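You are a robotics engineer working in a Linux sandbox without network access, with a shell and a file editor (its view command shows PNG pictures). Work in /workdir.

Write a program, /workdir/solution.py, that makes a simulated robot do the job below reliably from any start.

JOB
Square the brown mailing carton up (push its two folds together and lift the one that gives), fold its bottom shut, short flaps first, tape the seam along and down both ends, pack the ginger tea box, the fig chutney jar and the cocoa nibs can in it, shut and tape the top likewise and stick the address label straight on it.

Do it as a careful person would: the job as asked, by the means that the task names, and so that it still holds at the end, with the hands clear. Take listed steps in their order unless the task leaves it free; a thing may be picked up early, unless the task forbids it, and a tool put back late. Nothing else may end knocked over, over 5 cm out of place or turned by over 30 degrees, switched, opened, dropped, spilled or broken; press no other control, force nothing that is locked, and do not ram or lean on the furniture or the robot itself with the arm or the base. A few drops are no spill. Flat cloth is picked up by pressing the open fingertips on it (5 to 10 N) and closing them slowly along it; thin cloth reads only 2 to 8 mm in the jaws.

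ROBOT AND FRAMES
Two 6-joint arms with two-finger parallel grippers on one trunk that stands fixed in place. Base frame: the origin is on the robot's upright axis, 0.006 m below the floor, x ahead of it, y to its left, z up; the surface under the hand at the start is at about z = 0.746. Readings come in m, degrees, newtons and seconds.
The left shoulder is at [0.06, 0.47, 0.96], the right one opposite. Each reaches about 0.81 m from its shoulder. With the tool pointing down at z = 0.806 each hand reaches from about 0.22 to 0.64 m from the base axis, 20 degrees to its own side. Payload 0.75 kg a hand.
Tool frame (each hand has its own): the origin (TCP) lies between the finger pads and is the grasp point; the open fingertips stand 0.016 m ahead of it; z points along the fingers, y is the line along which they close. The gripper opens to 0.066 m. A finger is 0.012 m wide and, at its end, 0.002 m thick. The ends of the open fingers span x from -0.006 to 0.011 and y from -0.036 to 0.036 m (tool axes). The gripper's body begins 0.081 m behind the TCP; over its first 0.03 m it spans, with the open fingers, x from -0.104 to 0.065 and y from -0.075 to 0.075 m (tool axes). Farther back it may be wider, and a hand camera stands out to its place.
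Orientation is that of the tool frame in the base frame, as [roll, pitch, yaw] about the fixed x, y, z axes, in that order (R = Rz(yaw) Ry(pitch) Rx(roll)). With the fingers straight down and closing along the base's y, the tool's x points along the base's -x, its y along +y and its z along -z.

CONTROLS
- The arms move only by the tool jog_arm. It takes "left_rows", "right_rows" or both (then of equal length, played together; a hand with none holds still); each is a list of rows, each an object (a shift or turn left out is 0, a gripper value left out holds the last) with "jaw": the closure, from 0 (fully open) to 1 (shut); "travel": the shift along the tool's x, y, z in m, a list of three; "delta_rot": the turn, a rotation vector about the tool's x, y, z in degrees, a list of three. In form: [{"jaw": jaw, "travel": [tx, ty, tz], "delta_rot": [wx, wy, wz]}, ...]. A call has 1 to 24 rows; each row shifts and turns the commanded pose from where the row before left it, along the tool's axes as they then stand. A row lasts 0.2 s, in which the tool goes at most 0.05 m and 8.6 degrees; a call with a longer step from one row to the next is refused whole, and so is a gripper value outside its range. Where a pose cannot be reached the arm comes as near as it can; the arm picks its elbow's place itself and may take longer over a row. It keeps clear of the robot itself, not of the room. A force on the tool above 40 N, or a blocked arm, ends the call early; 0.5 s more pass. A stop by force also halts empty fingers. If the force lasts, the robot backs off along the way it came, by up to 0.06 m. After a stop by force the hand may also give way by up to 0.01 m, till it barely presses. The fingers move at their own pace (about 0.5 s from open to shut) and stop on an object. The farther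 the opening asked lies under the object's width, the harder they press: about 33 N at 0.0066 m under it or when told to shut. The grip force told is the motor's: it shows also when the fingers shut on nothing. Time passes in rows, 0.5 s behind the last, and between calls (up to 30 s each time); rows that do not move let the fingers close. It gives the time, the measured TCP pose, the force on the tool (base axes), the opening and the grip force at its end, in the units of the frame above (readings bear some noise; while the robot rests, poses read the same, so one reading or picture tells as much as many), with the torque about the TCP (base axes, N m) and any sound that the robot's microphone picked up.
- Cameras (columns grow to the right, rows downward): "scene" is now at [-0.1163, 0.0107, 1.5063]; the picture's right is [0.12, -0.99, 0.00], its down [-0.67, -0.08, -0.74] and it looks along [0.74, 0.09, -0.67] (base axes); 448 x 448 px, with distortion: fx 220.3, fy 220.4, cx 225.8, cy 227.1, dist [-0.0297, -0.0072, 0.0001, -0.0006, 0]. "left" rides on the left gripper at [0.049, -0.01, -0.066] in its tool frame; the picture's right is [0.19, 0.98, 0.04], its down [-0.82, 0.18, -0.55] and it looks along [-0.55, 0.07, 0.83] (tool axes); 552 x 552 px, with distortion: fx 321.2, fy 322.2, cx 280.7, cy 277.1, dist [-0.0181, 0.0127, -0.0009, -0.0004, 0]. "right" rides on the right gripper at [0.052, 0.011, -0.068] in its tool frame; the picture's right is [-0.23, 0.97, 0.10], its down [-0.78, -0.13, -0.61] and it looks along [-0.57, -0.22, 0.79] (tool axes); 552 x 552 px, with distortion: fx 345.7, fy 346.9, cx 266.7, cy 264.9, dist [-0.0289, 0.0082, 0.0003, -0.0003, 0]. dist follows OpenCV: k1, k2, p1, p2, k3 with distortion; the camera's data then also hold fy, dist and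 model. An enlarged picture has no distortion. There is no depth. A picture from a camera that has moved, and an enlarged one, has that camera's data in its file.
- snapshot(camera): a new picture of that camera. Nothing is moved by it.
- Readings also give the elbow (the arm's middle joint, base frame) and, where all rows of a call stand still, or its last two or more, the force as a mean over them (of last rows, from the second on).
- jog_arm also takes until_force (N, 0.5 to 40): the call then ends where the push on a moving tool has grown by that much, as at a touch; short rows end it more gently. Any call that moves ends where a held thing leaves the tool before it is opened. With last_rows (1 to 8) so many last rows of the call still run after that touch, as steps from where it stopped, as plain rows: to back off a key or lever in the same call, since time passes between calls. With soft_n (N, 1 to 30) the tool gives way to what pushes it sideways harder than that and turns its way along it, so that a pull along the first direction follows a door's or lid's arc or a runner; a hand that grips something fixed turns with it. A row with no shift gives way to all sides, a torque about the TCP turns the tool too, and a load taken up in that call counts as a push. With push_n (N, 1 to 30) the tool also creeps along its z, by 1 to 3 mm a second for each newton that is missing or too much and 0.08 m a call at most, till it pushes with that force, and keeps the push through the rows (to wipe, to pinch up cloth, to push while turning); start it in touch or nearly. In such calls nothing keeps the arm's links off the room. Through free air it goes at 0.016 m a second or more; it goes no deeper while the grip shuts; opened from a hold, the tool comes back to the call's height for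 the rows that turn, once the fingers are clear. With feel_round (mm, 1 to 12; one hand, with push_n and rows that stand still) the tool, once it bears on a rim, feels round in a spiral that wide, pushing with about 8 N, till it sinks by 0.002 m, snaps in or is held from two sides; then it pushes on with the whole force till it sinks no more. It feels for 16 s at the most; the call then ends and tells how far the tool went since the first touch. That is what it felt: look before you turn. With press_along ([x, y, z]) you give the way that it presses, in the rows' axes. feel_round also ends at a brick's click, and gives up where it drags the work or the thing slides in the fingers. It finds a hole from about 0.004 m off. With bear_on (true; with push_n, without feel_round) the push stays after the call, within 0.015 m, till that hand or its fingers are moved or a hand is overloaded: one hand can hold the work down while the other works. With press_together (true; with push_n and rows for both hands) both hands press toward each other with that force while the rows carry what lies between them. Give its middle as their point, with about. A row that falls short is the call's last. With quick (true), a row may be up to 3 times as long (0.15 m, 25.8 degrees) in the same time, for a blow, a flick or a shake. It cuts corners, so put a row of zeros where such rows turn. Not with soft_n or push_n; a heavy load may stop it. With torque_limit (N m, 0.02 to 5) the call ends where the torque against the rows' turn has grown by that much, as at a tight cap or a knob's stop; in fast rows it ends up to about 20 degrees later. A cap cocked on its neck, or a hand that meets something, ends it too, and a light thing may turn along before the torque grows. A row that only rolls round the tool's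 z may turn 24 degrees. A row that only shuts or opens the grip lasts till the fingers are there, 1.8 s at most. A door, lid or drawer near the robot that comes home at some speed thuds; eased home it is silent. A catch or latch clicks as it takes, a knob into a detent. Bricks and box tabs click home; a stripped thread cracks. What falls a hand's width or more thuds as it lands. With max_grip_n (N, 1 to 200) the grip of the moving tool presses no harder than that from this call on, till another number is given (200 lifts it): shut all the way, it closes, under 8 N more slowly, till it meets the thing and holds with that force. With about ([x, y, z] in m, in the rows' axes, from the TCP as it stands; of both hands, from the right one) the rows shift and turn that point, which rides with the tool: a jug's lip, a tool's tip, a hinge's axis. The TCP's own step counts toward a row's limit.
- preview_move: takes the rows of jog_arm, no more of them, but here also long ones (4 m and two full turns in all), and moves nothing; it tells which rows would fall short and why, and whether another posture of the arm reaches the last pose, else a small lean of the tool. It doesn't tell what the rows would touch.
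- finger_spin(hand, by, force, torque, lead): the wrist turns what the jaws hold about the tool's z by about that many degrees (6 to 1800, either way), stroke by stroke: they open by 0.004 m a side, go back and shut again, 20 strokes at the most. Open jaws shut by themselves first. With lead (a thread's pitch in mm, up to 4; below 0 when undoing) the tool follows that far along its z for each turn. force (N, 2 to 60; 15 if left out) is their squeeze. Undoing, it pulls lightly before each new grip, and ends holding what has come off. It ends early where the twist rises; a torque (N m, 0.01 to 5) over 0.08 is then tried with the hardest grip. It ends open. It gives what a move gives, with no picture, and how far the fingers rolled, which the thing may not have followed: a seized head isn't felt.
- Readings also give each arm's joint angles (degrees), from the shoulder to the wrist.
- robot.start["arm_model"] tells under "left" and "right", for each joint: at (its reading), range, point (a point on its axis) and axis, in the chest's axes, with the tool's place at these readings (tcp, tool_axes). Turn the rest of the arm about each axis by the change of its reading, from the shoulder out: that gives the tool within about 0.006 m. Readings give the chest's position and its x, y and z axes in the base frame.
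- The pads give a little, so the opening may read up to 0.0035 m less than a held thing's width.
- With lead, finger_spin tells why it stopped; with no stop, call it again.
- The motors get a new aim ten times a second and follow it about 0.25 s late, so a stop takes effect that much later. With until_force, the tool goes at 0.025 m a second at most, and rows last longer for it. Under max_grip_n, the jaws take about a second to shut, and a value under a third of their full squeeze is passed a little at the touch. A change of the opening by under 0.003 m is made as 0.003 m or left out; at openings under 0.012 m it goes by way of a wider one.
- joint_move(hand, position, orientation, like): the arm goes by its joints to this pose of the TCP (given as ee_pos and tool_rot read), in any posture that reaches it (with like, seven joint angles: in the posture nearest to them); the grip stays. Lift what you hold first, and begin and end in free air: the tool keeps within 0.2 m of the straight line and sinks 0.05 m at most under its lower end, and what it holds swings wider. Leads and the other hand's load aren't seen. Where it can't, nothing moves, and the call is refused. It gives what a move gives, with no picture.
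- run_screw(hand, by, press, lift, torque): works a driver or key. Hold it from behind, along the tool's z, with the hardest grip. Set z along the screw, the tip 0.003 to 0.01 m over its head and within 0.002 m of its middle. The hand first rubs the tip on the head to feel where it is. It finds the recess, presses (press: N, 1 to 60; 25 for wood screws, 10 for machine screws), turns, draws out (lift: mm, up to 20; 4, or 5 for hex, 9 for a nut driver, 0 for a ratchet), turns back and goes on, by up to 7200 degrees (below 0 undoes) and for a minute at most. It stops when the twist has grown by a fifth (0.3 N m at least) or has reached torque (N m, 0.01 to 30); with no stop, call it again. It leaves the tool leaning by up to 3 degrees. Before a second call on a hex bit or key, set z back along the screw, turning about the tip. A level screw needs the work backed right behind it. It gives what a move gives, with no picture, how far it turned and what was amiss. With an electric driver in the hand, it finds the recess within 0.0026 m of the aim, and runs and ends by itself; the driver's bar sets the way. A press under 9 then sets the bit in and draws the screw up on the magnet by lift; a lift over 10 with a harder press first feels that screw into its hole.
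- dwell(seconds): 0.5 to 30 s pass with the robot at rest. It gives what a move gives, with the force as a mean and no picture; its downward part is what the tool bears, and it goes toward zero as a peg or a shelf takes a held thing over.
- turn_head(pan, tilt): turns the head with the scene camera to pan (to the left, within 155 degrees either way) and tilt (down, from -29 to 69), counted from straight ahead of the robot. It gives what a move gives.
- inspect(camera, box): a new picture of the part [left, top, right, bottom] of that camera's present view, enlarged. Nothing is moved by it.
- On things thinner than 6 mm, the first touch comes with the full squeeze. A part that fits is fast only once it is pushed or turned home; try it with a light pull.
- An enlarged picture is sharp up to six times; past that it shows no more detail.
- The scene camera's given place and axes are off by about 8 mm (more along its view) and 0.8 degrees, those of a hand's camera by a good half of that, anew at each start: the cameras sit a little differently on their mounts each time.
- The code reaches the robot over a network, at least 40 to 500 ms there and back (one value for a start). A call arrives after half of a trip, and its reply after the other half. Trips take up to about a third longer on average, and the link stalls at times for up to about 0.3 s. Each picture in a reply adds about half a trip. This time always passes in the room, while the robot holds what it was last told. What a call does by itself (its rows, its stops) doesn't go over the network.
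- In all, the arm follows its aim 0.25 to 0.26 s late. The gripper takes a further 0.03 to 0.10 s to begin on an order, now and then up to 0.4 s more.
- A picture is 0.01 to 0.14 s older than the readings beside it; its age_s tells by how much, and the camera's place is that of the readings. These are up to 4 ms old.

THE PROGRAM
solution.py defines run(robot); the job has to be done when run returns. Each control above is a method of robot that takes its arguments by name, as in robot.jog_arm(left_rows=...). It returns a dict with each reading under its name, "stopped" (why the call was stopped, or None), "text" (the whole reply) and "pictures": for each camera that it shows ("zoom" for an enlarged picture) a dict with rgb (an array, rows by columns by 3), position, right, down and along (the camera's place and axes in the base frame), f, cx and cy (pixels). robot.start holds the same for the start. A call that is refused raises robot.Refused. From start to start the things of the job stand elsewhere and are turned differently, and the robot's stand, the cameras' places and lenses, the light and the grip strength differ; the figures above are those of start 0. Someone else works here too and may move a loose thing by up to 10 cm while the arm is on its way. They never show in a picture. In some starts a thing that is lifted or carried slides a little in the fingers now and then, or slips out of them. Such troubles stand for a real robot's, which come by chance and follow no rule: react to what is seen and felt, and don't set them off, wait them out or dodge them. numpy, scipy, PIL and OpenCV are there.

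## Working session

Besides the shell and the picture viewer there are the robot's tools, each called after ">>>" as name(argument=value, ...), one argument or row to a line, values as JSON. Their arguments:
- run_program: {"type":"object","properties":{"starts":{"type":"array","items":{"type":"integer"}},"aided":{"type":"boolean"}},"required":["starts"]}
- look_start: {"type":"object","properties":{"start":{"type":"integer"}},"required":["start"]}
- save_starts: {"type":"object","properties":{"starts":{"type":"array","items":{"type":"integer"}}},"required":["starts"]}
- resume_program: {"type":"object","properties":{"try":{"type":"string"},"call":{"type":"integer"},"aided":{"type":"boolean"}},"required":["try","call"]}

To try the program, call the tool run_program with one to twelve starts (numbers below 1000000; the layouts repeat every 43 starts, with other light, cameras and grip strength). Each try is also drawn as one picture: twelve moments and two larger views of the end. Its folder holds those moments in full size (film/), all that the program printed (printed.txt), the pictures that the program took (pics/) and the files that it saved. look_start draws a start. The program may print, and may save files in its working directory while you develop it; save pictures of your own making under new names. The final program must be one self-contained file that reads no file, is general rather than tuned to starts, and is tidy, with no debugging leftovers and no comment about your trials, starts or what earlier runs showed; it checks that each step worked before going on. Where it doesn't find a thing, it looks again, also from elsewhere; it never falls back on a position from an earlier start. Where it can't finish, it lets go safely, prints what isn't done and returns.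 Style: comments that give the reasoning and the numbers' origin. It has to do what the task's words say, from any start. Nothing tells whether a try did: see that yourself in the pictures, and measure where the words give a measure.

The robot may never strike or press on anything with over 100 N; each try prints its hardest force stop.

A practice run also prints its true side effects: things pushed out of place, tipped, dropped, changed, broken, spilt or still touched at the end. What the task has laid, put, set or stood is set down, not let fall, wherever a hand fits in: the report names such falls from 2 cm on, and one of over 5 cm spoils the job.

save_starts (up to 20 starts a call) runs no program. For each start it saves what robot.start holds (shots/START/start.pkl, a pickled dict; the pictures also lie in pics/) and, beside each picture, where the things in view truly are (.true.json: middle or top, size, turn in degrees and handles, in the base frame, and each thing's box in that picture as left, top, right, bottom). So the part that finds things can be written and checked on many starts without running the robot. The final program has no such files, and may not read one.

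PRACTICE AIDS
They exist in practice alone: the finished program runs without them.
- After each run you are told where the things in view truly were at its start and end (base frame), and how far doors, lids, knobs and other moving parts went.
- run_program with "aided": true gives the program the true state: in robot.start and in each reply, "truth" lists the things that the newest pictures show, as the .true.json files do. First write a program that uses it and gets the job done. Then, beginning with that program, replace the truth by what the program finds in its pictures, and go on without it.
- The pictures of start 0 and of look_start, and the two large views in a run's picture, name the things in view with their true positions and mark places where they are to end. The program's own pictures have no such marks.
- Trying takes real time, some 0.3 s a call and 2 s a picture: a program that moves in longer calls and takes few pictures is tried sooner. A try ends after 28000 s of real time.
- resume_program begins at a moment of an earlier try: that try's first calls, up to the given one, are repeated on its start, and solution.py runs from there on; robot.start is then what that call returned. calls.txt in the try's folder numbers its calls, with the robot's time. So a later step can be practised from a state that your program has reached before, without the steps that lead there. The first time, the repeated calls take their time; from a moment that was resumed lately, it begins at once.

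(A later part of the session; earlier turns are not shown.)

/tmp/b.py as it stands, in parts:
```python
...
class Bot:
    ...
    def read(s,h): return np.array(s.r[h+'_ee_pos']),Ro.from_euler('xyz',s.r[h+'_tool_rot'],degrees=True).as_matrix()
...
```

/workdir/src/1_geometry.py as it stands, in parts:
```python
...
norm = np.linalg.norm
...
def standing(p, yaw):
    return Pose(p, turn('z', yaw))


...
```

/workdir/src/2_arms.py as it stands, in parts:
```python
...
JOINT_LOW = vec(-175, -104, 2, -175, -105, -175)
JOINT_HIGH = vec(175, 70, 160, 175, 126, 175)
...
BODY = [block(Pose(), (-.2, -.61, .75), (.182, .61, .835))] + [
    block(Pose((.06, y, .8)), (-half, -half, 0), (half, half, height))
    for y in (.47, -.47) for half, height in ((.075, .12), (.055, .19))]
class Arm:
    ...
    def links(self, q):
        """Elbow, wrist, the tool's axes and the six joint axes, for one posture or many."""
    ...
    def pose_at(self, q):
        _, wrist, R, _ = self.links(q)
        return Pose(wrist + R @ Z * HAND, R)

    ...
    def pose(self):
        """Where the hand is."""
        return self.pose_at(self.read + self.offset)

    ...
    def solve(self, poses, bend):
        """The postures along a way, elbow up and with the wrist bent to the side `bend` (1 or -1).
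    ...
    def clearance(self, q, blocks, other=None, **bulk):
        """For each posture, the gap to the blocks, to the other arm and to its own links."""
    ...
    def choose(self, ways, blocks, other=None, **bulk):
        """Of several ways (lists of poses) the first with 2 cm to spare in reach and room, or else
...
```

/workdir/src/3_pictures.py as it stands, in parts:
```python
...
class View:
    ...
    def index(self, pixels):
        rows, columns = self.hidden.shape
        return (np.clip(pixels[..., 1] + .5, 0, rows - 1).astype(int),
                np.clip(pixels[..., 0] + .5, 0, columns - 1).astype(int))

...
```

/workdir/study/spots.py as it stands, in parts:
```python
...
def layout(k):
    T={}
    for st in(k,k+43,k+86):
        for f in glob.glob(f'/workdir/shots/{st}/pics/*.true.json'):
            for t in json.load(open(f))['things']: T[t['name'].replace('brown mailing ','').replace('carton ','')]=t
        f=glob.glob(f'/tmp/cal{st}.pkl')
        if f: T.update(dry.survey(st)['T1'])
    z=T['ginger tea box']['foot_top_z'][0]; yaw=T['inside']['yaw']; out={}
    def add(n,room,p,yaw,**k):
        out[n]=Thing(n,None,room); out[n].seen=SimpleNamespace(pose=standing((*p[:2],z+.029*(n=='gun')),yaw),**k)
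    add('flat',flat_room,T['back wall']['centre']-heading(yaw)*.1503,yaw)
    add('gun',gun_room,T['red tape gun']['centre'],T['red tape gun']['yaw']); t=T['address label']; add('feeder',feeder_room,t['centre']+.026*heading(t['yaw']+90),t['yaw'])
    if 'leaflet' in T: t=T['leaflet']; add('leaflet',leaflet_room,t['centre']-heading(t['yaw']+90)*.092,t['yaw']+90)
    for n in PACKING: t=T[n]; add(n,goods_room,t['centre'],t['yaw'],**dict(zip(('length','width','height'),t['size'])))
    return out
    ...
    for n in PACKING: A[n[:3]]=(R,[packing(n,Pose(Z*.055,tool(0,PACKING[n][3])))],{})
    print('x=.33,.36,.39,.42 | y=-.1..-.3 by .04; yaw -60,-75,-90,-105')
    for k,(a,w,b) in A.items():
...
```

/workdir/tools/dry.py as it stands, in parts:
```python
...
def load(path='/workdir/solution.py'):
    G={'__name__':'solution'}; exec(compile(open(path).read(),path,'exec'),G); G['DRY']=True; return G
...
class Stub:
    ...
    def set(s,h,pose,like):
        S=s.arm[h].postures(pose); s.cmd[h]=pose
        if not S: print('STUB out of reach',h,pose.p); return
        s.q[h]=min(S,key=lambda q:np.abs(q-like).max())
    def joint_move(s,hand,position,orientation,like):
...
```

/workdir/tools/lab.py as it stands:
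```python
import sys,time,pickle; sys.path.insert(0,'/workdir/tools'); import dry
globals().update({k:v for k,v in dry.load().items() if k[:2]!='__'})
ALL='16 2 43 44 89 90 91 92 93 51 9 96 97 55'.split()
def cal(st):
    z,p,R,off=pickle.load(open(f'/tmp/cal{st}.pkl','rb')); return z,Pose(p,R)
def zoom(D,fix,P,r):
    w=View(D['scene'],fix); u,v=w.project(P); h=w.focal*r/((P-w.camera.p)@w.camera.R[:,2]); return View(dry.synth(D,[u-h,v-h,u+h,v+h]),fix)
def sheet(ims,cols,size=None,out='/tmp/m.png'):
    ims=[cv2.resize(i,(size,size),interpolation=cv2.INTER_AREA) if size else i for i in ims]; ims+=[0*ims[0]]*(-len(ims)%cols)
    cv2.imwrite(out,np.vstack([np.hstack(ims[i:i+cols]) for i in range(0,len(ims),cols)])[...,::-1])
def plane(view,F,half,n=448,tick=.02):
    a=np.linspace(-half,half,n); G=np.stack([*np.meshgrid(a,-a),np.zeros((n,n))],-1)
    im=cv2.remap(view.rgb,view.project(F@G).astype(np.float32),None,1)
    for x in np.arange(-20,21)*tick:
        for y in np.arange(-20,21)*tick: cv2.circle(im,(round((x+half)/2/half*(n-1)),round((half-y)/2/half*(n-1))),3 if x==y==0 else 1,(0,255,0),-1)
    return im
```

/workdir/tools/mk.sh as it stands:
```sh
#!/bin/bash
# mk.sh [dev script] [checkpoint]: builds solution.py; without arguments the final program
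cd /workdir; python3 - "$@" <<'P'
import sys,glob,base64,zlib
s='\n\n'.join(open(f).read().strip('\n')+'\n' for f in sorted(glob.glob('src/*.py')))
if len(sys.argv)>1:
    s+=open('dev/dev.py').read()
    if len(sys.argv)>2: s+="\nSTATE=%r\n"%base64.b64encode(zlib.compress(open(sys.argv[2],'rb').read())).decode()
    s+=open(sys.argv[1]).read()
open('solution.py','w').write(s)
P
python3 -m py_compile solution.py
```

View /workdir/start0/pics/000_scene.png

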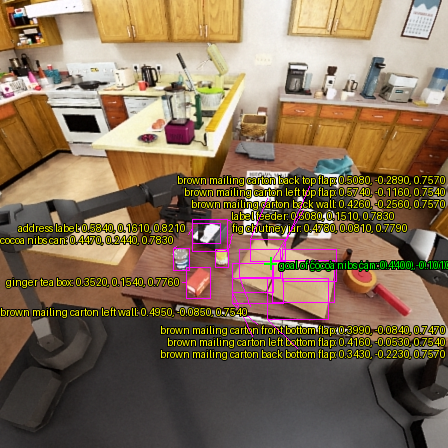

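```bash
cd /workdir && for n in 10 13 14 15 16 17 18 19 20 21 22 23 24 25 26; do echo "#### e$n"; cat old/e$n.py; done; ls runs | tr '\n' ' '
```

```text
#### e10
CORN=[A(x,y,.016) for x in(-.003,.009) for y in(-.002,.002)]
def touch(p,n,R,F=0*Z):
    """shut tip centred at p, just touching the plane through p with outward normal n"""
    d=min((R@(c-TIP))@n for c in CORN); return at(p-n*d,R,TIP,F)
def run(robot):
    b=begin(robot); zt=b.zt
    M,u,v=boxpose(b); M0=M.copy()
    def look(tag): b.zoom(M0+Z*.17,.22); b.carton(tag)
    b.play({h:[b.des[h]] for h in SH},{h:1 for h in SH})
    H=.1255+.047
    def arc(s,a,R,gap=0):
        d=s*u; w=lambda a: Z*np.cos(rad(a))+d*np.sin(rad(a))
        return touch(M-d*.1104+Z*H+w(a)*I(a,[0,45,90,135],[.055,.055,.04,.035])+w(a-90)*(.0035+gap),w(a-90),R)
    pair=lambda a,gap=0: tuple(arc(s,a,frame(lean(s*u,50),s*v),gap) for s in(1,-1))
    for i,h in enumerate(SH): enter(b,h,[pair(0,.015)[i],pair(90)[i]],.03)
    b.both(pair(0,.015))
    b.both(*[pair(a) for a in range(0,31,5)]); look('30')
    b.both(*[pair(a) for a in range(30,91,5)]); look('90')
    b.both(*[pair(a) for a in range(90,20,-10)]); look(' rel')
    b.both(*[pair(a) for a in range(30,91,10)]); b.note(b.robot.dwell(seconds=15)); look('90 wait')
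    b.both(*[pair(a) for a in range(90,20,-10)]); look(' rel')
    b.both(*[pair(a) for a in range(30,111,10)]); look('110')
    b.both(*[pair(a) for a in range(110,20,-10)]); look(' rel')
    b.both((-u*.12+Z*.05,Z*.08))
    ck(b,'short0')
    R=frame(-Z,u); M,u,v=boxpose(b)
    enter(b,'right',[arc(-1,45,R),arc(1,135,R)],.09)
    for s,a1 in((-1,125),(1,140)):
        b.go('right',up(arc(s,45,R),.06),*[arc(s,a,R) for a in range(45,a1+1,5)]); look('at%d'%a1); b.st('right')
        b.go('right',*[arc(s,a,R) for a in range(a1,44,-5)],up(arc(s,45,R),.06)); look(' rel')
    ck(b,'short')
#### e13
def run(robot):
    b=begin(robot); zt=b.zt=.737; c=b.T['carton']
    u=hd(c['yaw']); v=np.cross(Z,u); C=A(*c['centre'][:2],zt)
    b.head(-15,52)
    def look(tag):
        b.zoom(C+u*.15+Z*.1,.25); b.snap('left'); b.carton(tag); b.st('right'); t=b.T.get('red tape gun'); print('   ',t and (t['centre'],t['handles'],t['yaw'],t['tilt'],t['t']),[k for k in b.T if 'tape' in k])
    b.jm('left',*camera_pose(b,'left',C+u*.11-v*.07+Z*.03,lean(hd(-60),75),.29,Z))
    g=b.g=gun_grasp(45); P=gun_lying(A(.431,-.574,.766),-35,g)
    enter(b,'right',[P],.08); b.go('right',P,v=.01); b.grip('right',1); b.st('right')
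    b.by('right',Z*.15,v=.015); look('lifted')
    S=C+u*.07-v*.07+Z*(.0122+.012)
    way=[gun_at(S,u,55,g),gun_at(S+u*.1,u,55,g)]
    enter2(b,'right',way,.05,.12); look('over')
    ck(b,'over')
#### e14
def run(robot):
    b=begin(robot); zt=b.zt; c=b.T['carton']
    u=hd(c['yaw']); v=np.cross(Z,u); C=A(*c['centre'][:2],zt)
    def look(tag,P):
        b.zoom(P+Z*.04,.13); b.snap('left'); b.zoom(P+Z*.01,.06,'left'); b.st('right',tag); t=b.T.get('red tape gun'); print('   ',t and (t['centre'],t['handles'],t['yaw'],t['tilt'],t['t']),[k for k in b.T if 'tape' in k])
    g=b.g=gun_grasp(40.3)
    S=C+u*.07-v*.02+Z*(.0122+.012)
    b.go('right',gun_at(S+Z*.02,u,55,g,3*Z))
    b.go('right',gun_at(S,u,55,g,-6*Z),v=.005)
    b.go('right',gun_at(S+u*.04,u,55,g,-6*Z),v=.005); look('6N',S+u*.02)
    b.go('right',gun_at(S+u*.04,u,55,g,-12*Z),gun_at(S+u*.08,u,55,g,-12*Z),v=.005); look('12N',S+u*.06)
    ck(b,'laid')
    b.go('right',gun_at(S+u*.10+Z*.02,u,55,g,3*Z),v=.005); look('lift',S+u*.08)
    b.go('right',gun_at(S+u*.10+Z*.02,u,90,g,3*Z),v=.005)
    b.go('right',gun_at(S+u*.10,u,90,g,-10*Z),gun_at(S+u*.14,u,90,g,-10*Z),v=.005); look('90',S+u*.12)
    b.go('right',gun_at(S+u*.15+Z*.02,u,90,g,3*Z),v=.005); look('lift',S+u*.12)
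#### e15
def run(robot):
    b=begin(robot); zt=b.zt
    M,u,v=boxpose(b); M0=M.copy()
    def look(tag): b.zoom(M0+Z*.17,.2); b.carton(tag); b.st('left'); b.st('right')
    H=.1255+.0505
    def arc(s,a,gap=0):
        R=frame(lean(s*u,57),s*v); d=s*v; w=lambda a: Z*np.cos(rad(a))+d*np.sin(rad(a))
        return touch(M-u*.02-s*u*.012-d*.0752+Z*H+w(a)*I(a,[0,45,90],[.06,.06,.05])+w(a-90)*(.0035+gap+I(a,[0,25],[.008,0])),w(a-90),R,w(a+90)*3*(gap==0))
    pair=lambda a,gap=0: tuple(arc(s,a,gap) for s in(1,-1))
    for i,h in enumerate(SH): enter(b,h,[pair(0,.015)[i],pair(90)[i]],.04)
    b.both(pair(0,.015))
    b.both(*[pair(a) for a in range(0,11,5)]); look('10')
    b.both(*[pair(a) for a in range(10,21,5)]); look('20')
    b.both(*[pair(a) for a in range(20,31,5)]); look('30')
    b.both(*[pair(a) for a in range(30,46,5)]); look('45')
    b.both(*[pair(a) for a in range(45,91,5)]); look('90')
    ck(b,'long')
#### e16
def run(robot):
    b=begin(robot); zt=b.zt
    M,u,v=boxpose(b); M0=M.copy()
    def look(tag): b.zoom(M0+Z*.17,.2); b.carton(tag); b.st('left'); b.st('right')
    H=.1255+.047
    RL=frame(lean(u,48),-Z); RR=frame(-Z,-u)
    def sl(a,gap=0):
        w=lambda a: Z*np.cos(rad(a))+u*np.sin(rad(a))
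        return at(M+v*.02-u*.1104+Z*H+w(a)*I(a,[0,45,90],[.05,.046,.040])+w(a-90)*(.0035+gap),RL,A(.003,-.033,.016),w(a+90)*2*(gap==0))
    def sr(a,gap=0):
        w=lambda a: Z*np.cos(rad(a))-u*np.sin(rad(a))
        return at(M+v*.038+u*.1104+Z*H+w(a)*I(a,[0,45,90],[.06,.062,.066])+w(a-90)*(.0035+gap),RR,A(.003,-.033,.016),w(a+90)*1.5*(gap==0))
    b.by('left',-u*.05+Z*.03); enter2(b,'left',[sl(0,.012),sl(90)],.03,.07); enter(b,'right',[sr(0,.08),sr(90)],.16); b.go('right',up(sr(0,.012),.04)); look('in')
    b.both((sl(0,.012),sr(0,.012)))
    b.both(*[(sl(a),sr(a)) for a in range(0,91,5)]); look('90')
    W=at(M+v*.038+Z*(H-.016),RR,TIP,-2.5*Z)
    b.go('right',at(M+v*.038+Z*(H+.001),RR,TIP,-1.5*Z-u*2),W,v=.004); look('wedge')
    b.go('left',sl(80),sl(60,.02),v=.01); look('left off')
    ck(b,'wedge')
    if 5<b.T["left bottom flap"]["now"]<80: return
    def ll(a,gap=0):
        w=lambda a: Z*np.cos(rad(a))+v*np.sin(rad(a))
        return touch(M-u*.05-v*.0752+Z*(H+.0035)+w(a)*I(a,[0,45,90],[.057,.055,.048])+w(a-90)*(.0035+gap+I(a,[0,25],[.006,0])),w(a-90),RL,w(a+90)*3*(gap==0))
    b.go('left',up(sl(0,.02),.04),up(ll(0,.015),.04),jaw=1); b.go('left',ll(0,.015),*[ll(a) for a in range(0,46,5)]); look('near45')
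    b.go('left',*[ll(a) for a in range(45,91,5)]); look('near90')
    b.grip('right',.4); b.by('right',Z*.11); look('right off')
    b.grip('right',1)
    M,u,v=boxpose(b)
    def lr(a,gap=0):
        w=lambda a: Z*np.cos(rad(a))-v*np.sin(rad(a))
        return touch(M+u*.0+v*.0752+Z*(H+.0035)+w(a)*I(a,[0,45,90],[.057,.055,.048])+w(a-90)*(.0035+gap+I(a,[0,20],[.005,0])),w(a-90),RR,w(a+90)*3*(gap==0))
    RR=frame(lean(-u,25),-u)
    b.go('right',up(lr(0,.015),.035),lr(0,.015),*[lr(a) for a in range(0,46,5)]); look('far45')
    b.go('right',*[lr(a) for a in range(45,91,5)]); look('far90')
    ck(b,'shut')
    b.both(*[(ll(a),lr(a)) for a in range(90,29,-10)]); b.both((Z*.05,Z*.1)); look('rel')
    ck(b,'folded')
#### e17
def run(robot):
    b=begin(robot); zt=b.zt
    M,u,v=boxpose(b); M0=M.copy()
    def look(tag): b.zoom(M0+Z*.17,.2); b.carton(tag); b.st('left'); b.st('right')
    H=.1255+.047
    RL=frame(lean(u,48),-Z); RR=frame(-Z,-u)
    def ll(a,gap=0,f=3):
        w=lambda a: Z*np.cos(rad(a))+v*np.sin(rad(a))
        return touch(M-u*.05-v*.0752+Z*(H+.0035)+w(a)*I(a,[0,45,90],[.057,.055,.048])+w(a-90)*(.0035+gap+I(a,[0,25],[.006,0])),w(a-90),RL,w(a+90)*f*(gap==0))
    b.go('left',b.des['left'][0]+Z*.06-u*.04,up(ll(0,.015),.04),jaw=1); b.go('left',ll(0,.015),*[ll(a) for a in range(0,91,5)],ll(90,f=12)); look('near90')
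    b.grip('right',.4); b.by('right',Z*.11)
    b.grip('right',1)
    M,u,v=boxpose(b)
    def lr(a,gap=0):
        w=lambda a: Z*np.cos(rad(a))-v*np.sin(rad(a))
        return touch(M+u*.0+v*.0752+Z*(H+.0035)+w(a)*I(a,[0,45,90],[.057,.055,.048])+w(a-90)*(.0035+gap+I(a,[0,20],[.005,0])),w(a-90),RR,w(a+90)*3*(gap==0))
    RR=frame(lean(-u,25),-u)
    b.go('right',up(lr(0,.015),.035),lr(0,.015),*[lr(a) for a in range(0,16,5)]); look('far15')
    b.go('right',*[lr(a) for a in range(15,46,5)]); look('far45')
    b.go('right',*[lr(a) for a in range(45,91,5)]); look('far90')
    ck(b,'shut')
    b.both(*[(ll(a),lr(a)) for a in range(90,29,-10)]); b.both((Z*.05,Z*.1)); look('rel')
    ck(b,'folded')
#### e18
def run(robot):
    b=begin(robot); zt=b.zt
    M,u,v=boxpose(b); M0=M.copy()
    def look(tag,P=None,r=.22):
        b.zoom(M0+Z*.2+u*.05 if P is None else P,r); b.carton(tag); b.st('left'); b.st('right'); t=b.T.get('red tape gun'); print('   ',t and (t['centre'],t['handles'],t['yaw'],t['tilt'],t['t']),[k for k in b.T if 'tape' in k])
    top=.1255+.054
    b.by('right',Z*.05+u*.15,jaw=0)
    g=b.g=gun_grasp(0,-.042); P=gun_lying(A(.431,-.574,.766),-35,g)
    enter(b,'right',[P],.15); b.go('right',up(P,.05)); b.go('right',P,v=.01); b.grip('right',1); b.st('right')
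    b.by('right',Z*.27,v=.025)
    RL=frame(lean(u,60),v); hold=lambda d,f: at(M-u*.06+Z*(top+d),RL,LOW,-Z*f)
    b.go('left',b.des['left'][0]+Z*.02,hold(.09,0),jaw=0); b.go('left',hold(.045,0),hold(0,5),hold(0,12),v=.008); look('held',b.des['right'][0])
    S=M+u*.126+Z*(top-.05)
    way=[gun_at(S+u*.03,-u,80,g),gun_at(S-u*.13+Z*.06,-u,80,g)]
    enter2(b,'right',[gun_at(S+u*.15+v*.05,-u,50,g)]+way,.05,.08); b.go('right',way[0]); look('over')
    ck(b,'over')
    M,u,v=boxpose(b); S=M+u*.126+Z*(top-.05)
    b.go('right',gun_at(S,-u,80,g,-1*u+3*Z),v=.005); look('wall')
    b.go('right',gun_at(S+Z*.05,-u,80,g,-1*u+3*Z),v=.005); look('up')
    ck(b,'up')
    b.go('right',gun_at(S+Z*.062-u*.012,-u,80,g,-1*Z),gun_at(S+Z*.062-u*.08,-u,80,g,-3*Z),v=.005); look('top')
    ck(b,'top')
#### e19
def run(robot):
    b=begin(robot); zt=b.zt
    M,u,v=boxpose(b); M0=M.copy()
    def look(tag,P=None,r=.2):
        b.zoom(M0+Z*.2+u*.05 if P is None else P,r); b.snap('left'); b.carton(tag); b.st('right'); true_grasp(b); print([k for k in b.T if 'tape' in k])
    top=.1255+.054
    g=b.g=true_grasp(b)
    S=M+u*.126+Z*(top-.05)
    b.go('right',gun_at(S+u*.03,-u,80,g,3*Z)); look('pre')
    ck(b,'pre')
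    b.go('right',gun_at(S,-u,80,g,-2*u+3*Z),gun_at(S-u*.004,-u,80,g,-2*u+3*Z),v=.005); look('wall')
    b.go('right',gun_at(S+Z*.05-u*.004,-u,80,g,-2*u+3*Z),v=.005); look('up')
    ck(b,'up')
    b.go('right',gun_at(S+Z*.062-u*.012,-u,80,g,0*Z),gun_at(S+Z*.062-u*.08,-u,80,g,-1*Z),v=.005); look('top')
    ck(b,'top')
    b.go('right',gun_at(S+Z*.1-u*.08,-u,80,g,3*Z),v=.005); look('lift')
    b.go('right',gun_at(S+Z*.1+u*.15,-u,80,g,3*Z),v=.02); look('away')
#### e20
def run(robot):
    b=begin(robot); zt=b.zt
    M,u,v=boxpose(b); M0=M.copy()
    def look(tag,P=None,r=.12):
        b.zoom(M0+Z*.17+u*.1 if P is None else P,r); b.carton(tag); b.st('right'); true_grasp(b); print('    tq',b.r['right_wrist_torque'])
    top=.1255+.054
    g=b.g=true_grasp(b)
    S=M+u*.126+Z*(top-.05)
    b.go('right',gun_at(S,-u,80,g,-2*u+3*Z),gun_at(S-u*.010,-u,80,g,-3*u+3*Z),v=.005); look('wall')
    b.go('right',gun_at(S+Z*.02-u*.010,-u,80,g,-3*u+5*Z),v=.005); look('up')
    b.go('right',gun_at(S+Z*.02-u*.018,-u,80,g,-4*u+5*Z),v=.005); look('wall')
    b.go('right',gun_at(S+Z*.045-u*.018,-u,80,g,-4*u+5*Z),v=.005); look('up')
    b.go('right',gun_at(S+Z*.05,-u,80,g,-1*u+5*Z),gun_at(S+Z*.062-u*.012,-u,80,g,0*Z),gun_at(S+Z*.062-u*.08,-u,80,g,-1*Z),v=.005); look('top')
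    ck(b,'top')
    b.by('left',Z*.04-u*.1); look('left off')
    b.go('right',gun_at(S+Z*.062-u*.16,-u,80,g,-3*Z),v=.005); look('top2',M0+Z*.17,.2)
    b.go('right',gun_at(S+Z*.08-u*.16,-u,80,g,3*Z),v=.005); look('lift',M0+Z*.17,.2)
    b.go('right',gun_at(S+Z*.10-u*.15,-u,80,g,3*Z),v=.005); look('lift',M0+Z*.17,.2)
    b.go('right',gun_at(S+Z*.10-u*.13,-u,80,g,3*Z),v=.005); look('back2',M0+Z*.17,.2)
    b.go('right',gun_at(S+Z*.10-u*.11,-u,80,g,3*Z),v=.005); look('back4',M0+Z*.17,.2)
    b.go('right',gun_at(S+Z*.10-u*.05,-u,80,g,3*Z),v=.005); look('back10',M0+Z*.17,.2)
#### e21
def run(robot):
    b=begin(robot); zt=b.zt
    M,u,v=boxpose(b); M0=M.copy()
    def look(tag,P=None,r=.17):
        b.zoom(M0+Z*.17-u*.04 if P is None else P,r); b.carton(tag); b.st('right')
    top=.1255+.054
    g=b.g=true_grasp(b)
    S=M+Z*(top+.012)
    b.by('left',Z*.04-u*.2)
    b.go('right',gun_at(S+u*.01,-u,105,g,-2*Z),v=.005,w=3); look('105')
    b.go('right',gun_at(S-u*.01,-u,120,g,-2*Z),v=.005,w=3); look('120')
    b.go('right',gun_at(S-u*.02,-u,128,g,-2*Z),v=.005,w=3); look('128')
    b.go('right',gun_at(S-u*.03,-u,135,g,-2*Z),v=.005,w=3); look('135'); true_grasp(b)
    b.go('right',gun_at(S-u*.04,-u,141,g,-2*Z),v=.005,w=3); look('141')
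    b.go('right',gun_at(S-u*.05,-u,148,g,-2*Z),v=.005,w=3); look('148')
    b.go('right',gun_at(S-u*.06+Z*.004,-u,155,g,-2*Z),v=.005,w=3); look('155'); true_grasp(b)
    b.go('right',gun_at(S-u*.06+Z*.04,-u,155,g,3*Z),v=.005,w=3); look('lift')
#### e22
def run(robot):
    b=begin(robot); zt=b.zt
    M,u,v=boxpose(b); M0=M.copy()
    def look(tag,P=None,r=.17):
        b.zoom(M0+Z*.19-u*.07 if P is None else P,r); print(tag,b.T['inside']['top'])
    top=.1255+.054
    g=b.g=true_grasp(b)
    S=M+Z*(top+.012)
    b.by('left',Z*.04-u*.3)
    b.go('right',gun_at(S+u*.01,-u,90,g,-2*Z),v=.005,w=3)
    for k in range(3,14):
        r=b.go('right',gun_at(S+u*.01+Z*.01*k,-u,90,g,3*Z),v=.005,w=3); print('lift',k)
        if k==6: look('6')
        if 'snap' in r['text']: break
    look('snapped')
    b.go('right',gun_at(S+u*.0+Z*.02,-u,95,g,3*Z),v=.02)
    b.go('right',gun_at(S+u*.0,-u,95,g,-2*Z),gun_at(S-u*.11,-u,105,g,-2*Z),v=.005,w=3); look('second')
    b.go('right',gun_at(S-u*.13,-u,105,g,3*Z),v=.005,w=3)
    ck(b,'edge')
    for k in range(14,24):
        r=b.go('right',gun_at(S-u*.01*k,-u,105,g,3*Z),v=.005,w=3); print('on',k)
        if k==16: look('16')
        if 'snap' in r['text']: break
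    look('snapped')
#### e23
def run(robot):
    b=begin(robot); zt=b.zt
    M,u,v=boxpose(b); M0=M.copy()
    top=.1255+.054
    g=b.g=true_grasp(b)
    p,R=camera_pose(b,'left',M-u*.114+Z*.15,unit(u*.8+v*.5-Z*.1),.3,Z)
    jgo(b,'left',near('left',p,R,b.qd['left']))
    def look(tag):
        b.snap('left'); b.zoom(M-u*.114+Z*.16,.09,'left'); print(tag,b.T['inside']['top']); b.st('right'); g=true_grasp(b)
        p,R=b.pose('right'); G=R@g[1].T; P=p+G@(ROLLER-g[0]); print('   roller-wall',(P-boxpose(b)[0])@u+.126,'h',P[2]-zt-top)
    S=M+Z*(top+.012)
    b.go('right',gun_at(S-u*.135,-u,75,g,3*Z),v=.005,w=3); look('70')
    b.go('right',gun_at(S-u*.135-Z*.02,-u,73,g,3*Z),v=.003,w=3); look('down')
    b.go('right',gun_at(S-u*.12-Z*.03,-u,70,g,3*Z),v=.003,w=3); look('in')
    b.go('right',gun_at(S-u*.11-Z*.045,-u,70,g,3*Z),v=.003,w=3); look('in')
    b.go('right',gun_at(S-u*.10-Z*.06,-u,68,g,3*Z),v=.003,w=3); look('in')
    b.go('right',gun_at(S-u*.135-Z*.04,-u,75,g,3*Z),gun_at(S-u*.135+Z*.07,-u,90,g,3*Z),v=.005,w=3); look('off')
#### e24
def run(robot):
    b=begin(robot); zt=b.zt=.737
    for k in ('address label','label feeder'): print(b.T[k])
    jar=A(*b.T['fig chutney jar']['centre']); lab=A(*b.T['address label']['centre']); a=hd(b.T['address label']['yaw']); n=np.cross(Z,a)
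    d=hd(-50); R=frame(lean(d,30),np.cross(Z,d))
    if R[2,0]>0: R=R@rot(Z,180)
    P=jar+Z*.02
    enter2(b,'left',[(P,R)],d=.08,hi=.15); b.go('left',(P,R),v=.015); b.grip('left',1); b.st('left')
    Q=A(.29,.02,P[2]); b.go('left',P+Z*.1,Q+Z*.1,Q,v=.02); b.grip('left',0); b.by('left',Z*.12)
    b.head(10,50); b.zoom(lab,.1)
    p,R=camera_pose(b,'right',lab-n*.03,unit(A(.45,1,-.3)),.27,Z); jgo(b,'right',near('right',p+Z*.1,R,b.qd['right'])); b.go('right',(p,R))
    def look(tag):
        b.snap('right'); P=b.des['left'][0]+n*.03; b.zoom(P,.08,'right'); b.zoom(P,.1); t=b.T['address label']; print(tag,t['centre'],t.get('yaw'),t.get('tilt'),t['size'],b.T['label feeder']['centre']); b.st('left')
    R=frame(lean(n,70),-Z); E=lab-n*.038
    path=[at(E-n*.03,R),at(E+n*.016,R)]
    enter2(b,'left',path,d=.05,hi=.12); b.go('left',*path,v=.01,jaw=.5); look('at')
    ck(b,'at')
    b.grip('left',1); look('shut')
    b.by('left',Z*.01-n*.015,v=.003); look('pull')
    b.by('left',Z*.02-n*.03,v=.003); look('pull')
    b.by('left',Z*.05-n*.03,v=.005); look('free')
    ck(b,'free')
#### e25
def run(robot):
    b=begin(robot); zt=b.zt=.737
    lab=A(*b.T['address label']['centre']); a=hd(b.T['address label']['yaw']); n=np.cross(Z,a)
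    def look(tag):
        b.snap('right'); P=b.des['left'][0]+n*.04; b.zoom(P,.08,'right'); t=b.T['address label']; print(tag,t['centre'],t.get('yaw'),t.get('tilt'),t['foot_top_z'],b.T['label feeder']['centre']); b.st('left')
    b.by('left',-n*.021+Z*.004)
    b.grip('left',1); look('shut')
    b.by('left',Z*.005-n*.008,v=.003); look('pull')
    b.by('left',Z*.01-n*.015,v=.003); look('pull')
    b.by('left',Z*.02-n*.02,v=.003); look('pull')
    b.by('left',Z*.03-n*.03,v=.005); look('free')
    ck(b,'free')
    b.go('left',(b.des['left'][0],frame(lean(n,90),-Z))); look('level')
    ck(b,'level')
#### e26
def run(robot):
    b=begin(robot); c=b.T['carton']; zt=b.zt=.737
    u=hd(c['yaw']); v=np.cross(Z,u); C=A(*c['centre'][:2],zt)
    b.head(-15,52)
    P=A(.40,.06,1.05); out=[]
    p,R=camera_pose(b,'right',P-X*.07,Y,.33,Z); b.jm('right',p,R)
    for R,j in((frame(X,Z),0),(frame(X,Z),1),(frame(X,Y),0)):
        b.jm('left',P,R); b.grip('left',j); pic=b.snap('right'); z=b.zoom(P-X*.07,.14,'right'); out.append((true_cam(b,'right',z),b.pose('left')))
    pickle.dump(out,open('hand.pkl','wb'))
    def probe(h,*way):
        rows=[]; p0,R0=b.cmd[h]
        for p,R in way:
            rows.append({'travel':(R0.T@(p-p0)).tolist(),'delta_rot':Ro.from_matrix(R0.T@R).as_rotvec(degrees=True).tolist()}); p0,R0=p,R
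        print('probe',h,way[-1][0],b.robot.preview_move(**{h+'_rows':rows})['text'][:260].replace('\n',' | '))
    b.jm('left',A(.35,.2,1.0),DOWN); b.jm('right',A(.35,-.1,1.0),DOWN)
    probe('left',(A(.10,.1,1.0),DOWN),(A(.10,.1,.80),DOWN))
    probe('left',(A(.30,.1,.79),DOWN),(A(.10,.1,.79),DOWN))
    probe('left',(A(.35,.47,.79),DOWN),(A(.15,.47,.79),DOWN))
    probe('left',(A(.35,.47,.95),DOWN),(A(.12,.47,.95),DOWN))
    probe('left',(A(.35,.0,1.0),DOWN))
    probe('right',(A(.3,-.66,.9),DOWN),(A(.3,-.66,.76),DOWN),(A(.1,-.66,.76),DOWN))
    R=frame(lean(hd(-50),30),hd(40)); probe('left',(A(.26,.26,.9),R),(A(.26,.26,.76),R))
    b.jm('left',A(.3,.5,1.05),DOWN)
    def look(tag): b.zoom(C+u*.05,.3); b.carton(tag); b.st('right')
    R=frame(-Z,-u); G=C+u*.075+Z*.012
    enter2(b,'right',[at(G,R)],.02,.1); b.go('right',at(G,R,TIP,-6*Z),v=.005)
    b.go('right',at(G-X*.04,R,TIP,-6*Z-3*X),v=.005); look('drag')
    b.go('right',at(G-X*.04-Y*.03,rot(Z,15)@R,TIP,-6*Z-3*Y),v=.005,w=2); look('drag+turn')
    b.go('right',at(G-X*.04-Y*.03,R,TIP,-6*Z),v=.005,w=2); look('turn')
    b.go('right',at(G-X*.04+Y*.02,R,TIP,-6*Z+3*Y),v=.01,w=2); look('drag')
002_start0 003_start0 004_start0 005_start0 006_start17 007_start16 007_start3 008_start16 009_start16 009_start5 010_start16 011_start16 012_start16 013_start16 014_start16 015_start16 016_start16 017_start16 018_start16 019_start16 020_start16 021_start16 022_start16 023_start16 024_start16 025_start16 026_start16 027_start16 028_start16 029_start16 030_start16 031_start16 032_start16 033_start16 034_start16 035_start16 036_start16 037_start16 038_start16 039_start16 040_start16 041_start16 042_start16 043_start16 044_start16 045_start16 046_start16 047_start16 048_start16 049_start16 049_start2 052_start43 052_start44 052_start51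 052_start55 052_start89 052_start9 052_start90 052_start91 052_start92 052_start93 052_start96 052_start97 
```

```bash
cd /workdir && python3 - <<'E'
import json
d=json.load(open('shots/16/pics/000_scene.true.json'))
print([k for k in d]); 
for t in d['things']: print(t)
E
```

```text
['time_s', 'things']
{'name': 'brown mailing carton', 'centre': [0.44, -0.133, 0.739], 'size': [0.22, 0.101, 0.004], 'yaw': -101.0, 'tilt': 0, 'foot_top_z': [0.737, 0.74]}
{'name': 'ginger tea box', 'centre': [0.271, 0.129, 0.766], 'size': [0.085, 0.042, 0.057], 'yaw': -34.0, 'tilt': 0, 'foot_top_z': [0.737, 0.794], 'box': [194, 245, 222, 277]}
{'name': 'brown mailing carton inside', 'top': [0.396, -0.124, 0.815], 'size': [0.208, 0.138], 'yaw': -101.0}
{'name': 'fig chutney jar', 'centre': [0.41, 0.119, 0.77], 'size': [0.052, 0.052, 0.066], 'yaw': -80.0, 'tilt': 0, 'foot_top_z': [0.737, 0.803], 'box': [210, 218, 225, 239]}
{'name': 'cocoa nibs can', 'centre': [0.339, 0.207, 0.77], 'size': [0.058, 0.058, 0.067], 'yaw': -114.0, 'tilt': 0, 'foot_top_z': [0.737, 0.803], 'box': [180, 228, 199, 254]}
{'name': 'address label', 'centre': [0.537, 0.135, 0.812], 'size': [0.076, 0.114, 0.0], 'yaw': -70.0, 'tilt': 0, 'foot_top_z': [0.811, 0.813], 'box': [206, 183, 232, 207]}
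{'name': 'brown mailing carton front bottom flap', 'centre': [0.352, -0.116, 0.739], 'handles': [[0.33, -0.075, 0.739]], 'moves': 'turns', 'axis': [0.19, 0.98, 0.0], 'pivot': [0.39, -0.123, 0.739], 'now': 0.0, 'shut_open': [90.0, 0.0], 'box': [250, 248, 312, 273]}
{'name': 'brown mailing carton back bottom flap', 'centre': [0.324, -0.263, 0.748], 'handles': [[0.288, -0.293, 0.748]], 'moves': 'turns', 'axis': [-0.19, -0.98, 0.0], 'pivot': [0.362, -0.27, 0.748], 'now': 0.0, 'shut_open': [90.0, 0.0], 'box': [293, 247, 360, 285]}
{'name': 'brown mailing carton back wall', 'centre': [0.412, -0.28, 0.748], 'moves': 'turns', 'axis': [-0.98, 0.19, 0.0], 'pivot': [0.391, -0.388, 0.746], 'now': 178.0, 'shut_open': [90.0, 0.0], 'box': [295, 225, 361, 265]}
{'name': 'brown mailing carton left bottom flap', 'centre': [0.363, -0.082, 0.745], 'handles': [[0.329, -0.1, 0.746]], 'moves': 'turns', 'axis': [-0.19, -0.98, 0.03], 'pivot': [0.4, -0.089, 0.745], 'now': 0.0, 'shut_open': [90.0, 0.0], 'box': [250, 236, 295, 264]}
{'name': 'brown mailing carton left wall', 'centre': [0.446, -0.098, 0.745], 'moves': 'turns', 'axis': [-0.98, 0.19, 0.0], 'pivot': [0.432, -0.172, 0.746], 'now': 2.0, 'shut_open': [90.0, 0.0], 'box': [255, 217, 300, 246]}
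{'name': 'brown mailing carton front top flap', 'centre': [0.527, -0.149, 0.739], 'handles': [[0.556, -0.155, 0.739]], 'moves': 'turns', 'axis': [-0.19, -0.98, 0.0], 'pivot': [0.489, -0.142, 0.739], 'now': 0.0, 'shut_open': [90.0, 0.0]}
{'name': 'brown mailing carton back top flap', 'centre': [0.499, -0.296, 0.748], 'handles': [[0.528, -0.302, 0.748]], 'moves': 'turns', 'axis': [0.19, 0.98, 0.0], 'pivot': [0.461, -0.289, 0.748], 'now': 0.0, 'shut_open': [90.0, 0.0], 'box': [302, 211, 360, 240]}
{'name': 'brown mailing carton left top flap', 'centre': [0.53, -0.114, 0.745], 'handles': [[0.559, -0.12, 0.745]], 'moves': 'turns', 'axis': [0.19, 0.98, -0.03], 'pivot': [0.492, -0.107, 0.745], 'now': 0.0, 'shut_open': [90.0, 0.0], 'box': [262, 203, 303, 226]}
{'name': 'label feeder', 'centre': [0.561, 0.144, 0.774], 'size': [0.12, 0.118, 0.075], 'yaw': -70.0, 'tilt': 0, 'foot_top_z': [0.737, 0.812], 'box': [200, 178, 236, 214]}
{'name': 'carton leaflet', 'centre': [0.695, -0.222, 0.87], 'size': [0.42, 0.193, 0.265], 'yaw': -92.0, 'tilt': 0, 'foot_top_z': [0.737, 1.002], 'box': [256, 120, 375, 212]}
```

```bash
cd /workdir && python3 - <<'E'
import re
s=open('tools/dry.py').read()
s=s.replace("""        S=s.arm[h].postures(pose); s.cmd[h]=pose
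        if not S: print('STUB out of reach',h,pose.p); return
        s.q[h]=min(S,key=lambda q:np.abs(q-like).max())""","""        a=s.arm[h]; S=[a.solve([pose],b)[0][0] for b in(1,-1)]; s.cmd[h]=pose
        s.q[h]=min(S,key=lambda q:np.abs(q-like).max())
        if np.linalg.norm(a.pose_at(s.q[h]).p-pose.p)>.001: print('STUB out of reach',h,pose.p)""")
open('tools/dry.py','w').write(s)
s=open('study/spots.py').read()
s=s.replace("add('gun',gun_room,T['red tape gun']['centre'],T['red tape gun']['yaw']); t=","""if 'red tape gun' in T: add('gun',gun_room,T['red tape gun']['centre'],T['red tape gun']['yaw'])
    else: print('no gun',k)
    t=""")
open('study/spots.py','w').write(s)
E
tools/mk.sh dev/collect.py; time OMP_NUM_THREADS=1 python3 study/spots.py
```

```text
no gun 14
no gun 15
no gun 17
no gun 18
x=.33,.36,.39,.42 | y=-.1..-.3 by .04; yaw -60,-75,-90,-105
     bsfL -132.. .131.. -22-.. 121... | 44321. 4421-. 4321.. 321-.. | 4321-. 321-.. 21-... 1-.... | 2-.... 1-.... -..... ......
     bsfR 234444 -23444 .12344 ..1234 | 344444 244444 .23444 ..2344 | 444444 244444 -34444 .-3444 | 444444 344444 144444 .24444
   bstrad 44332. 44322. 43321. 4321.. | 44322. 44321. 43221. 3211.. | 43321. 43211. 4321-. 321-.. | 4321-. 321-.. 21-... 1-....
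  bcorner 44321- 4431-- 4321-. 321-.. | 321-.. 21-... 2-.... 1-.... | -..... -..... ...... ...... | ...... ...... ...... ......
    btape .1.... ...... ...... ...... | ..-2.. ..-3.. ...2.. ...1.. | ....22 ....22 ....-2 .....2 | .....- ...... ...... ......
     tsfL --12.. ..-1.. ..-1.. ..--.. | 12211. 221--. 21---. 1--... | 21--.. 1-.... 1-.... -..... | -..... ...... ...... ......
     tsfR 134444 -23444 .12334 .-1233 | 244444 134444 -23444 .12334 | 344444 234444 123444 -12344 | 344444 244444 134444 -23444
   tstrad 432221 33222- 32212. 22111. | 332221 32111- 211-1. 11-.-. | 322111 221--. 21---. 1-.... | 21---. 1-.... -..... -.....
  tcorner 3211-- 211-.. 21-... 1-.... | 1-.... 1-.... -..... -..... | ...... ...... ...... ...... | ...... ...... ...... ......
    ttape 21.... 2-.... 1..... -..... | ..23.. ..22.. ..22.. ..11.. | ....-. ....21 ....22 ....11 | ...... .....- ...... ......
 roll-90l ...... ...... ------ ----11 | ----11 ...--- ....-- ...... | ...... ...... ...... ...... | ...... ...... -..... -.....
  roll90l ...... ...... ...... ...... | ...... ...... ....-- .....- | ...... ...... ...... ...... | ...... ...... -..... -.....
 roll-90r 221-.. 2221.. 2221-. ----.. | 2221-. 2221-. 22221- 222221 | 23221- 232211 222211 222221 | --121- 23221- 23221- 232211
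  roll90r ...... ...... ...... ...... | 21-... 21.... 2-.... 1-.... | 2321-. 2321-. 2321-. 2221-. | ...... ...... 23221- 232211
    label ------ 32222. 22111. 21111. | 32211. 221111 211-1. 1----. | 211--- 11---. 1-.... -..... | 1-.... -..... ...... ......
      gin 34431- 344321 234422 123433 | 344442 334442 234443 123443 | 344444 234444 123444 123444 | 234444 223444 123444 -12344
      coc 344444 234444 134444 123444 | 344444 234444 123444 123444 | 344444 234444 123444 -23444 | 344444 234444 123444 -12344
      fig .....1 ....-1 .....1 .....- | ...-.. ...... ...... ...... | 123221 12211- -----. ...... | 234444 123443 -12332 .-1221
real	0m3.349s
user	0m1.920s
sys	0m0.444s
```

```bash
cd /workdir && cat >> tools/lab.py <<'E'
def why(a,way,blocks=None,other=None,**bulk):
    out=[]
    for bend in(1,-1):
        q,m=a.solve(way,bend); span=norm(a.links(q)[1]-a.shoulder.p,axis=1); mo=q-a.offset; tl=np.minimum(mo-JOINT_LOW,JOINT_HIGH-mo); i,j=np.unravel_index(tl.argmin(),tl.shape); c=a.clearance(q,BODY if blocks is None else blocks,other,**bulk)
        out.append((min(m,c.min()),f'bend{bend:+d} span {span.max():.3f}@{span.argmax()} joint{j+1} left {tl.min():.0f}@{i} q5 {np.abs(q[:,4]).min():.0f}@{np.abs(q[:,4]).argmin()} leap {np.abs(np.diff(q,axis=0)).max(initial=0):.0f} clear {c.min():.3f}@{c.argmin()}'))
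    return max(out)[1]
E
cat > /tmp/a.py <<'E'
src=open('/workdir/study/spots.py').read()
exec(src[:src.index("    print('x=.33")])
for spot in [(.36,-.22,-75),(.36,-.18,-75),(.36,-.14,-65),(.36,-.26,-88)]:
  print(spot)
  for k,(a,w,b) in A.items():
    F=standing((*spot[:2],.742),spot[2]); c=a.choose(F@w,BODY,**b); print('%9s %.3f'%(k,c.margin),why(a,c.way,**b))
E
OMP_NUM_THREADS=1 python3 /tmp/a.py
```

```text
no gun 14
no gun 15
no gun 17
no gun 18
(0.36, -0.22, -75)
     bsfL 0.009 bend+1 span 0.558@5 joint2 left 27@6 q5 23@3 leap 35 clear 0.009@6
     bsfR 0.020 bend+1 span 0.512@3 joint5 left 36@3 q5 63@6 leap 25 clear 0.030@4
   bstrad 0.012 bend-1 span 0.539@0 joint4 left 13@0 q5 10@1 leap 26 clear 0.013@1
  bcorner -0.002 bend-1 span 0.567@0 joint2 left 22@1 q5 49@1 leap 16 clear -0.002@1
    btape 0.016 bend-1 span 0.557@10 joint4 left 12@0 q5 19@1 leap 25 clear 0.016@11
     tsfL 0.005 bend+1 span 0.544@5 joint2 left 21@6 q5 15@3 leap 51 clear 0.005@3
     tsfR 0.020 bend+1 span 0.476@3 joint2 left 46@4 q5 53@6 leap 27 clear 0.026@4
   tstrad 0.006 bend-1 span 0.521@0 joint2 left 24@1 q5 7@1 leap 70 clear 0.009@1
  tcorner -0.005 bend-1 span 0.553@0 joint2 left 15@1 q5 47@1 leap 14 clear -0.005@1
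    ttape 0.015 bend-1 span 0.539@10 joint3 left 14@1 q5 12@1 leap 75 clear 0.015@11
 roll-90l 0.001 bend-1 span 0.449@1 joint2 left 16@1 q5 55@0 leap 45 clear 0.001@1
  roll90l -0.011 bend-1 span 0.447@1 joint2 left 17@1 q5 55@0 leap 45 clear -0.011@1
 roll-90r 0.009 bend+1 span 0.414@1 joint5 left 19@0 q5 100@1 leap 45 clear 0.009@4
  roll90r -0.008 bend-1 span 0.409@1 joint5 left -2@0 q5 100@1 leap 45 clear 0.001@3
    label 0.007 bend-1 span 0.513@0 joint2 left 21@1 q5 16@0 leap 15 clear 0.007@1
      gin 0.020 bend+1 span 0.410@0 joint3 left 38@1 q5 19@1 leap 34 clear 0.029@1
      coc 0.020 bend+1 span 0.431@0 joint3 left 43@1 q5 36@1 leap 34 clear 0.028@1
      fig -0.004 bend+1 span 0.473@0 joint6 left 1@1 q5 68@1 leap 33 clear -0.004@0
(0.36, -0.18, -75)
     bsfL 0.014 bend+1 span 0.523@5 joint2 left 35@6 q5 20@3 leap 45 clear 0.014@6
     bsfR 0.020 bend+1 span 0.533@3 joint5 left 33@3 q5 63@6 leap 25 clear 0.026@4
   bstrad 0.016 bend-1 span 0.507@0 joint4 left 33@0 q5 13@1 leap 41 clear 0.016@1
  bcorner 0.003 bend-1 span 0.540@0 joint2 left 28@1 q5 50@1 leap 16 clear 0.003@1
    btape 0.000 bend-1 span 0.595@10 joint5 left 8@10 q5 25@1 leap 30 clear 0.014@11
     tsfL 0.008 bend+1 span 0.508@5 joint2 left 28@6 q5 14@3 leap 68 clear 0.008@3
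     tsfR 0.020 bend+1 span 0.499@3 joint2 left 43@4 q5 52@6 leap 27 clear 0.022@4
   tstrad 0.009 bend-1 span 0.488@0 joint2 left 29@1 q5 14@0 leap 51 clear 0.009@1
  tcorner -0.003 bend-1 span 0.524@0 joint2 left 21@1 q5 49@1 leap 14 clear -0.003@1
    ttape 0.014 bend-1 span 0.578@10 joint5 left 12@10 q5 20@1 leap 52 clear 0.014@10
 roll-90l -0.000 bend-1 span 0.416@1 joint2 left 19@1 q5 60@0 leap 45 clear -0.000@1
  roll90l -0.011 bend-1 span 0.414@1 joint2 left 20@1 q5 60@0 leap 45 clear -0.011@1
 roll-90r 0.014 bend+1 span 0.410@1 joint2 left 20@1 q5 98@1 leap 45 clear 0.014@1
  roll90r -0.001 bend-1 span 0.404@1 joint5 left 1@0 q5 97@1 leap 45 clear 0.006@3
    label 0.009 bend-1 span 0.477@0 joint2 left 27@1 q5 22@0 leap 13 clear 0.009@1
      gin 0.020 bend+1 span 0.436@0 joint3 left 45@1 q5 23@1 leap 32 clear 0.025@1
      coc 0.020 bend+1 span 0.454@0 joint2 left 45@1 q5 40@1 leap 32 clear 0.024@1
      fig -0.006 bend-1 span 0.496@0 joint4 left -0@0 q5 71@1 leap 32 clear -0.006@0
(0.36, -0.14, -65)
     bsfL 0.009 bend+1 span 0.501@4 joint2 left 41@6 q5 9@3 leap 47 clear 0.021@6
     bsfR 0.015 bend+1 span 0.559@3 joint5 left 29@3 q5 68@6 leap 25 clear 0.015@4
   bstrad 0.020 bend-1 span 0.478@0 joint2 left 42@1 q5 20@1 leap 37 clear 0.020@1
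  bcorner 0.017 bend-1 span 0.473@0 joint2 left 40@1 q5 40@1 leap 21 clear 0.017@1
    btape 0.009 bend-1 span 0.586@10 joint5 left 14@10 q5 18@1 leap 27 clear 0.015@11
     tsfL -0.054 bend+1 span 0.483@4 joint2 left 34@6 q5 4@2 leap 157 clear 0.015@6
     tsfR 0.013 bend+1 span 0.530@4 joint2 left 35@4 q5 58@6 leap 26 clear 0.013@4
   tstrad 0.016 bend-1 span 0.455@0 joint2 left 34@1 q5 17@0 leap 41 clear 0.016@1
  tcorner 0.007 bend-1 span 0.455@0 joint2 left 32@1 q5 40@0 leap 19 clear 0.007@1
    ttape 0.015 bend-1 span 0.569@10 joint2 left 18@11 q5 12@1 leap 73 clear 0.015@10
 roll-90l -0.004 bend-1 span 0.373@1 joint2 left 22@1 q5 64@0 leap 45 clear -0.004@1
  roll90l -0.038 bend-1 span 0.373@1 joint2 left 22@1 q5 64@0 leap 45 clear -0.038@1
 roll-90r 0.015 bend+1 span 0.461@1 joint2 left 15@1 q5 101@1 leap 45 clear 0.015@2
  roll90r -0.008 bend-1 span 0.456@1 joint5 left -2@0 q5 101@1 leap 45 clear -0.005@3
    label 0.013 bend-1 span 0.443@0 joint2 left 31@1 q5 24@0 leap 12 clear 0.013@1
      gin 0.020 bend+1 span 0.456@0 joint2 left 43@1 q5 23@1 leap 32 clear 0.021@1
      coc 0.019 bend+1 span 0.478@0 joint2 left 41@1 q5 41@1 leap 31 clear 0.019@1
      fig -0.016 bend-1 span 0.523@0 joint4 left -3@1 q5 76@1 leap 31 clear -0.016@0
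(0.36, -0.26, -88)
     bsfL -0.003 bend-1 span 0.598@5 joint2 left 12@6 q5 42@1 leap 23 clear -0.001@3
     bsfR 0.020 bend+1 span 0.489@3 joint5 left 38@3 q5 58@6 leap 25 clear 0.037@4
   bstrad 0.006 bend-1 span 0.577@0 joint4 left 11@0 q5 17@1 leap 13 clear 0.006@1
  bcorner -0.058 bend-1 span 0.606@0 joint2 left -3@1 q5 71@1 leap 8 clear -0.004@0
    btape 0.013 bend+1 span 0.575@10 joint3 left 19@1 q5 32@1 leap 28 clear 0.013@11
     tsfL -0.002 bend-1 span 0.587@6 joint2 left 9@6 q5 34@1 leap 24 clear -0.002@3
     tsfR 0.020 bend+1 span 0.452@3 joint3 left 43@6 q5 47@6 leap 28 clear 0.032@2
   tstrad 0.004 bend-1 span 0.561@0 joint2 left 16@1 q5 10@1 leap 27 clear 0.004@1
  tcorner -0.046 bend-1 span 0.606@0 joint2 left -10@1 q5 68@1 leap 8 clear -0.003@1
    ttape 0.012 bend-1 span 0.557@10 joint3 left 8@1 q5 25@1 leap 45 clear 0.012@11
 roll-90l -0.003 bend-1 span 0.512@1 joint2 left 9@1 q5 53@4 leap 45 clear -0.003@2
  roll90l -0.003 bend-1 span 0.508@1 joint2 left 9@1 q5 53@4 leap 45 clear -0.003@1
 roll-90r 0.009 bend+1 span 0.360@1 joint6 left 14@4 q5 96@1 leap 45 clear 0.009@4
  roll90r -0.000 bend-1 span 0.355@1 joint5 left 2@0 q5 95@1 leap 45 clear 0.009@4
    label 0.003 bend-1 span 0.558@0 joint2 left 12@1 q5 24@1 leap 17 clear 0.003@1
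      gin 0.020 bend+1 span 0.397@0 joint3 left 35@1 q5 22@1 leap 34 clear 0.031@1
      coc 0.020 bend+1 span 0.412@0 joint3 left 37@1 q5 36@1 leap 35 clear 0.031@1
      fig 0.004 bend+1 span 0.449@0 joint6 left 6@1 q5 65@1 leap 34 clear 0.004@0
```

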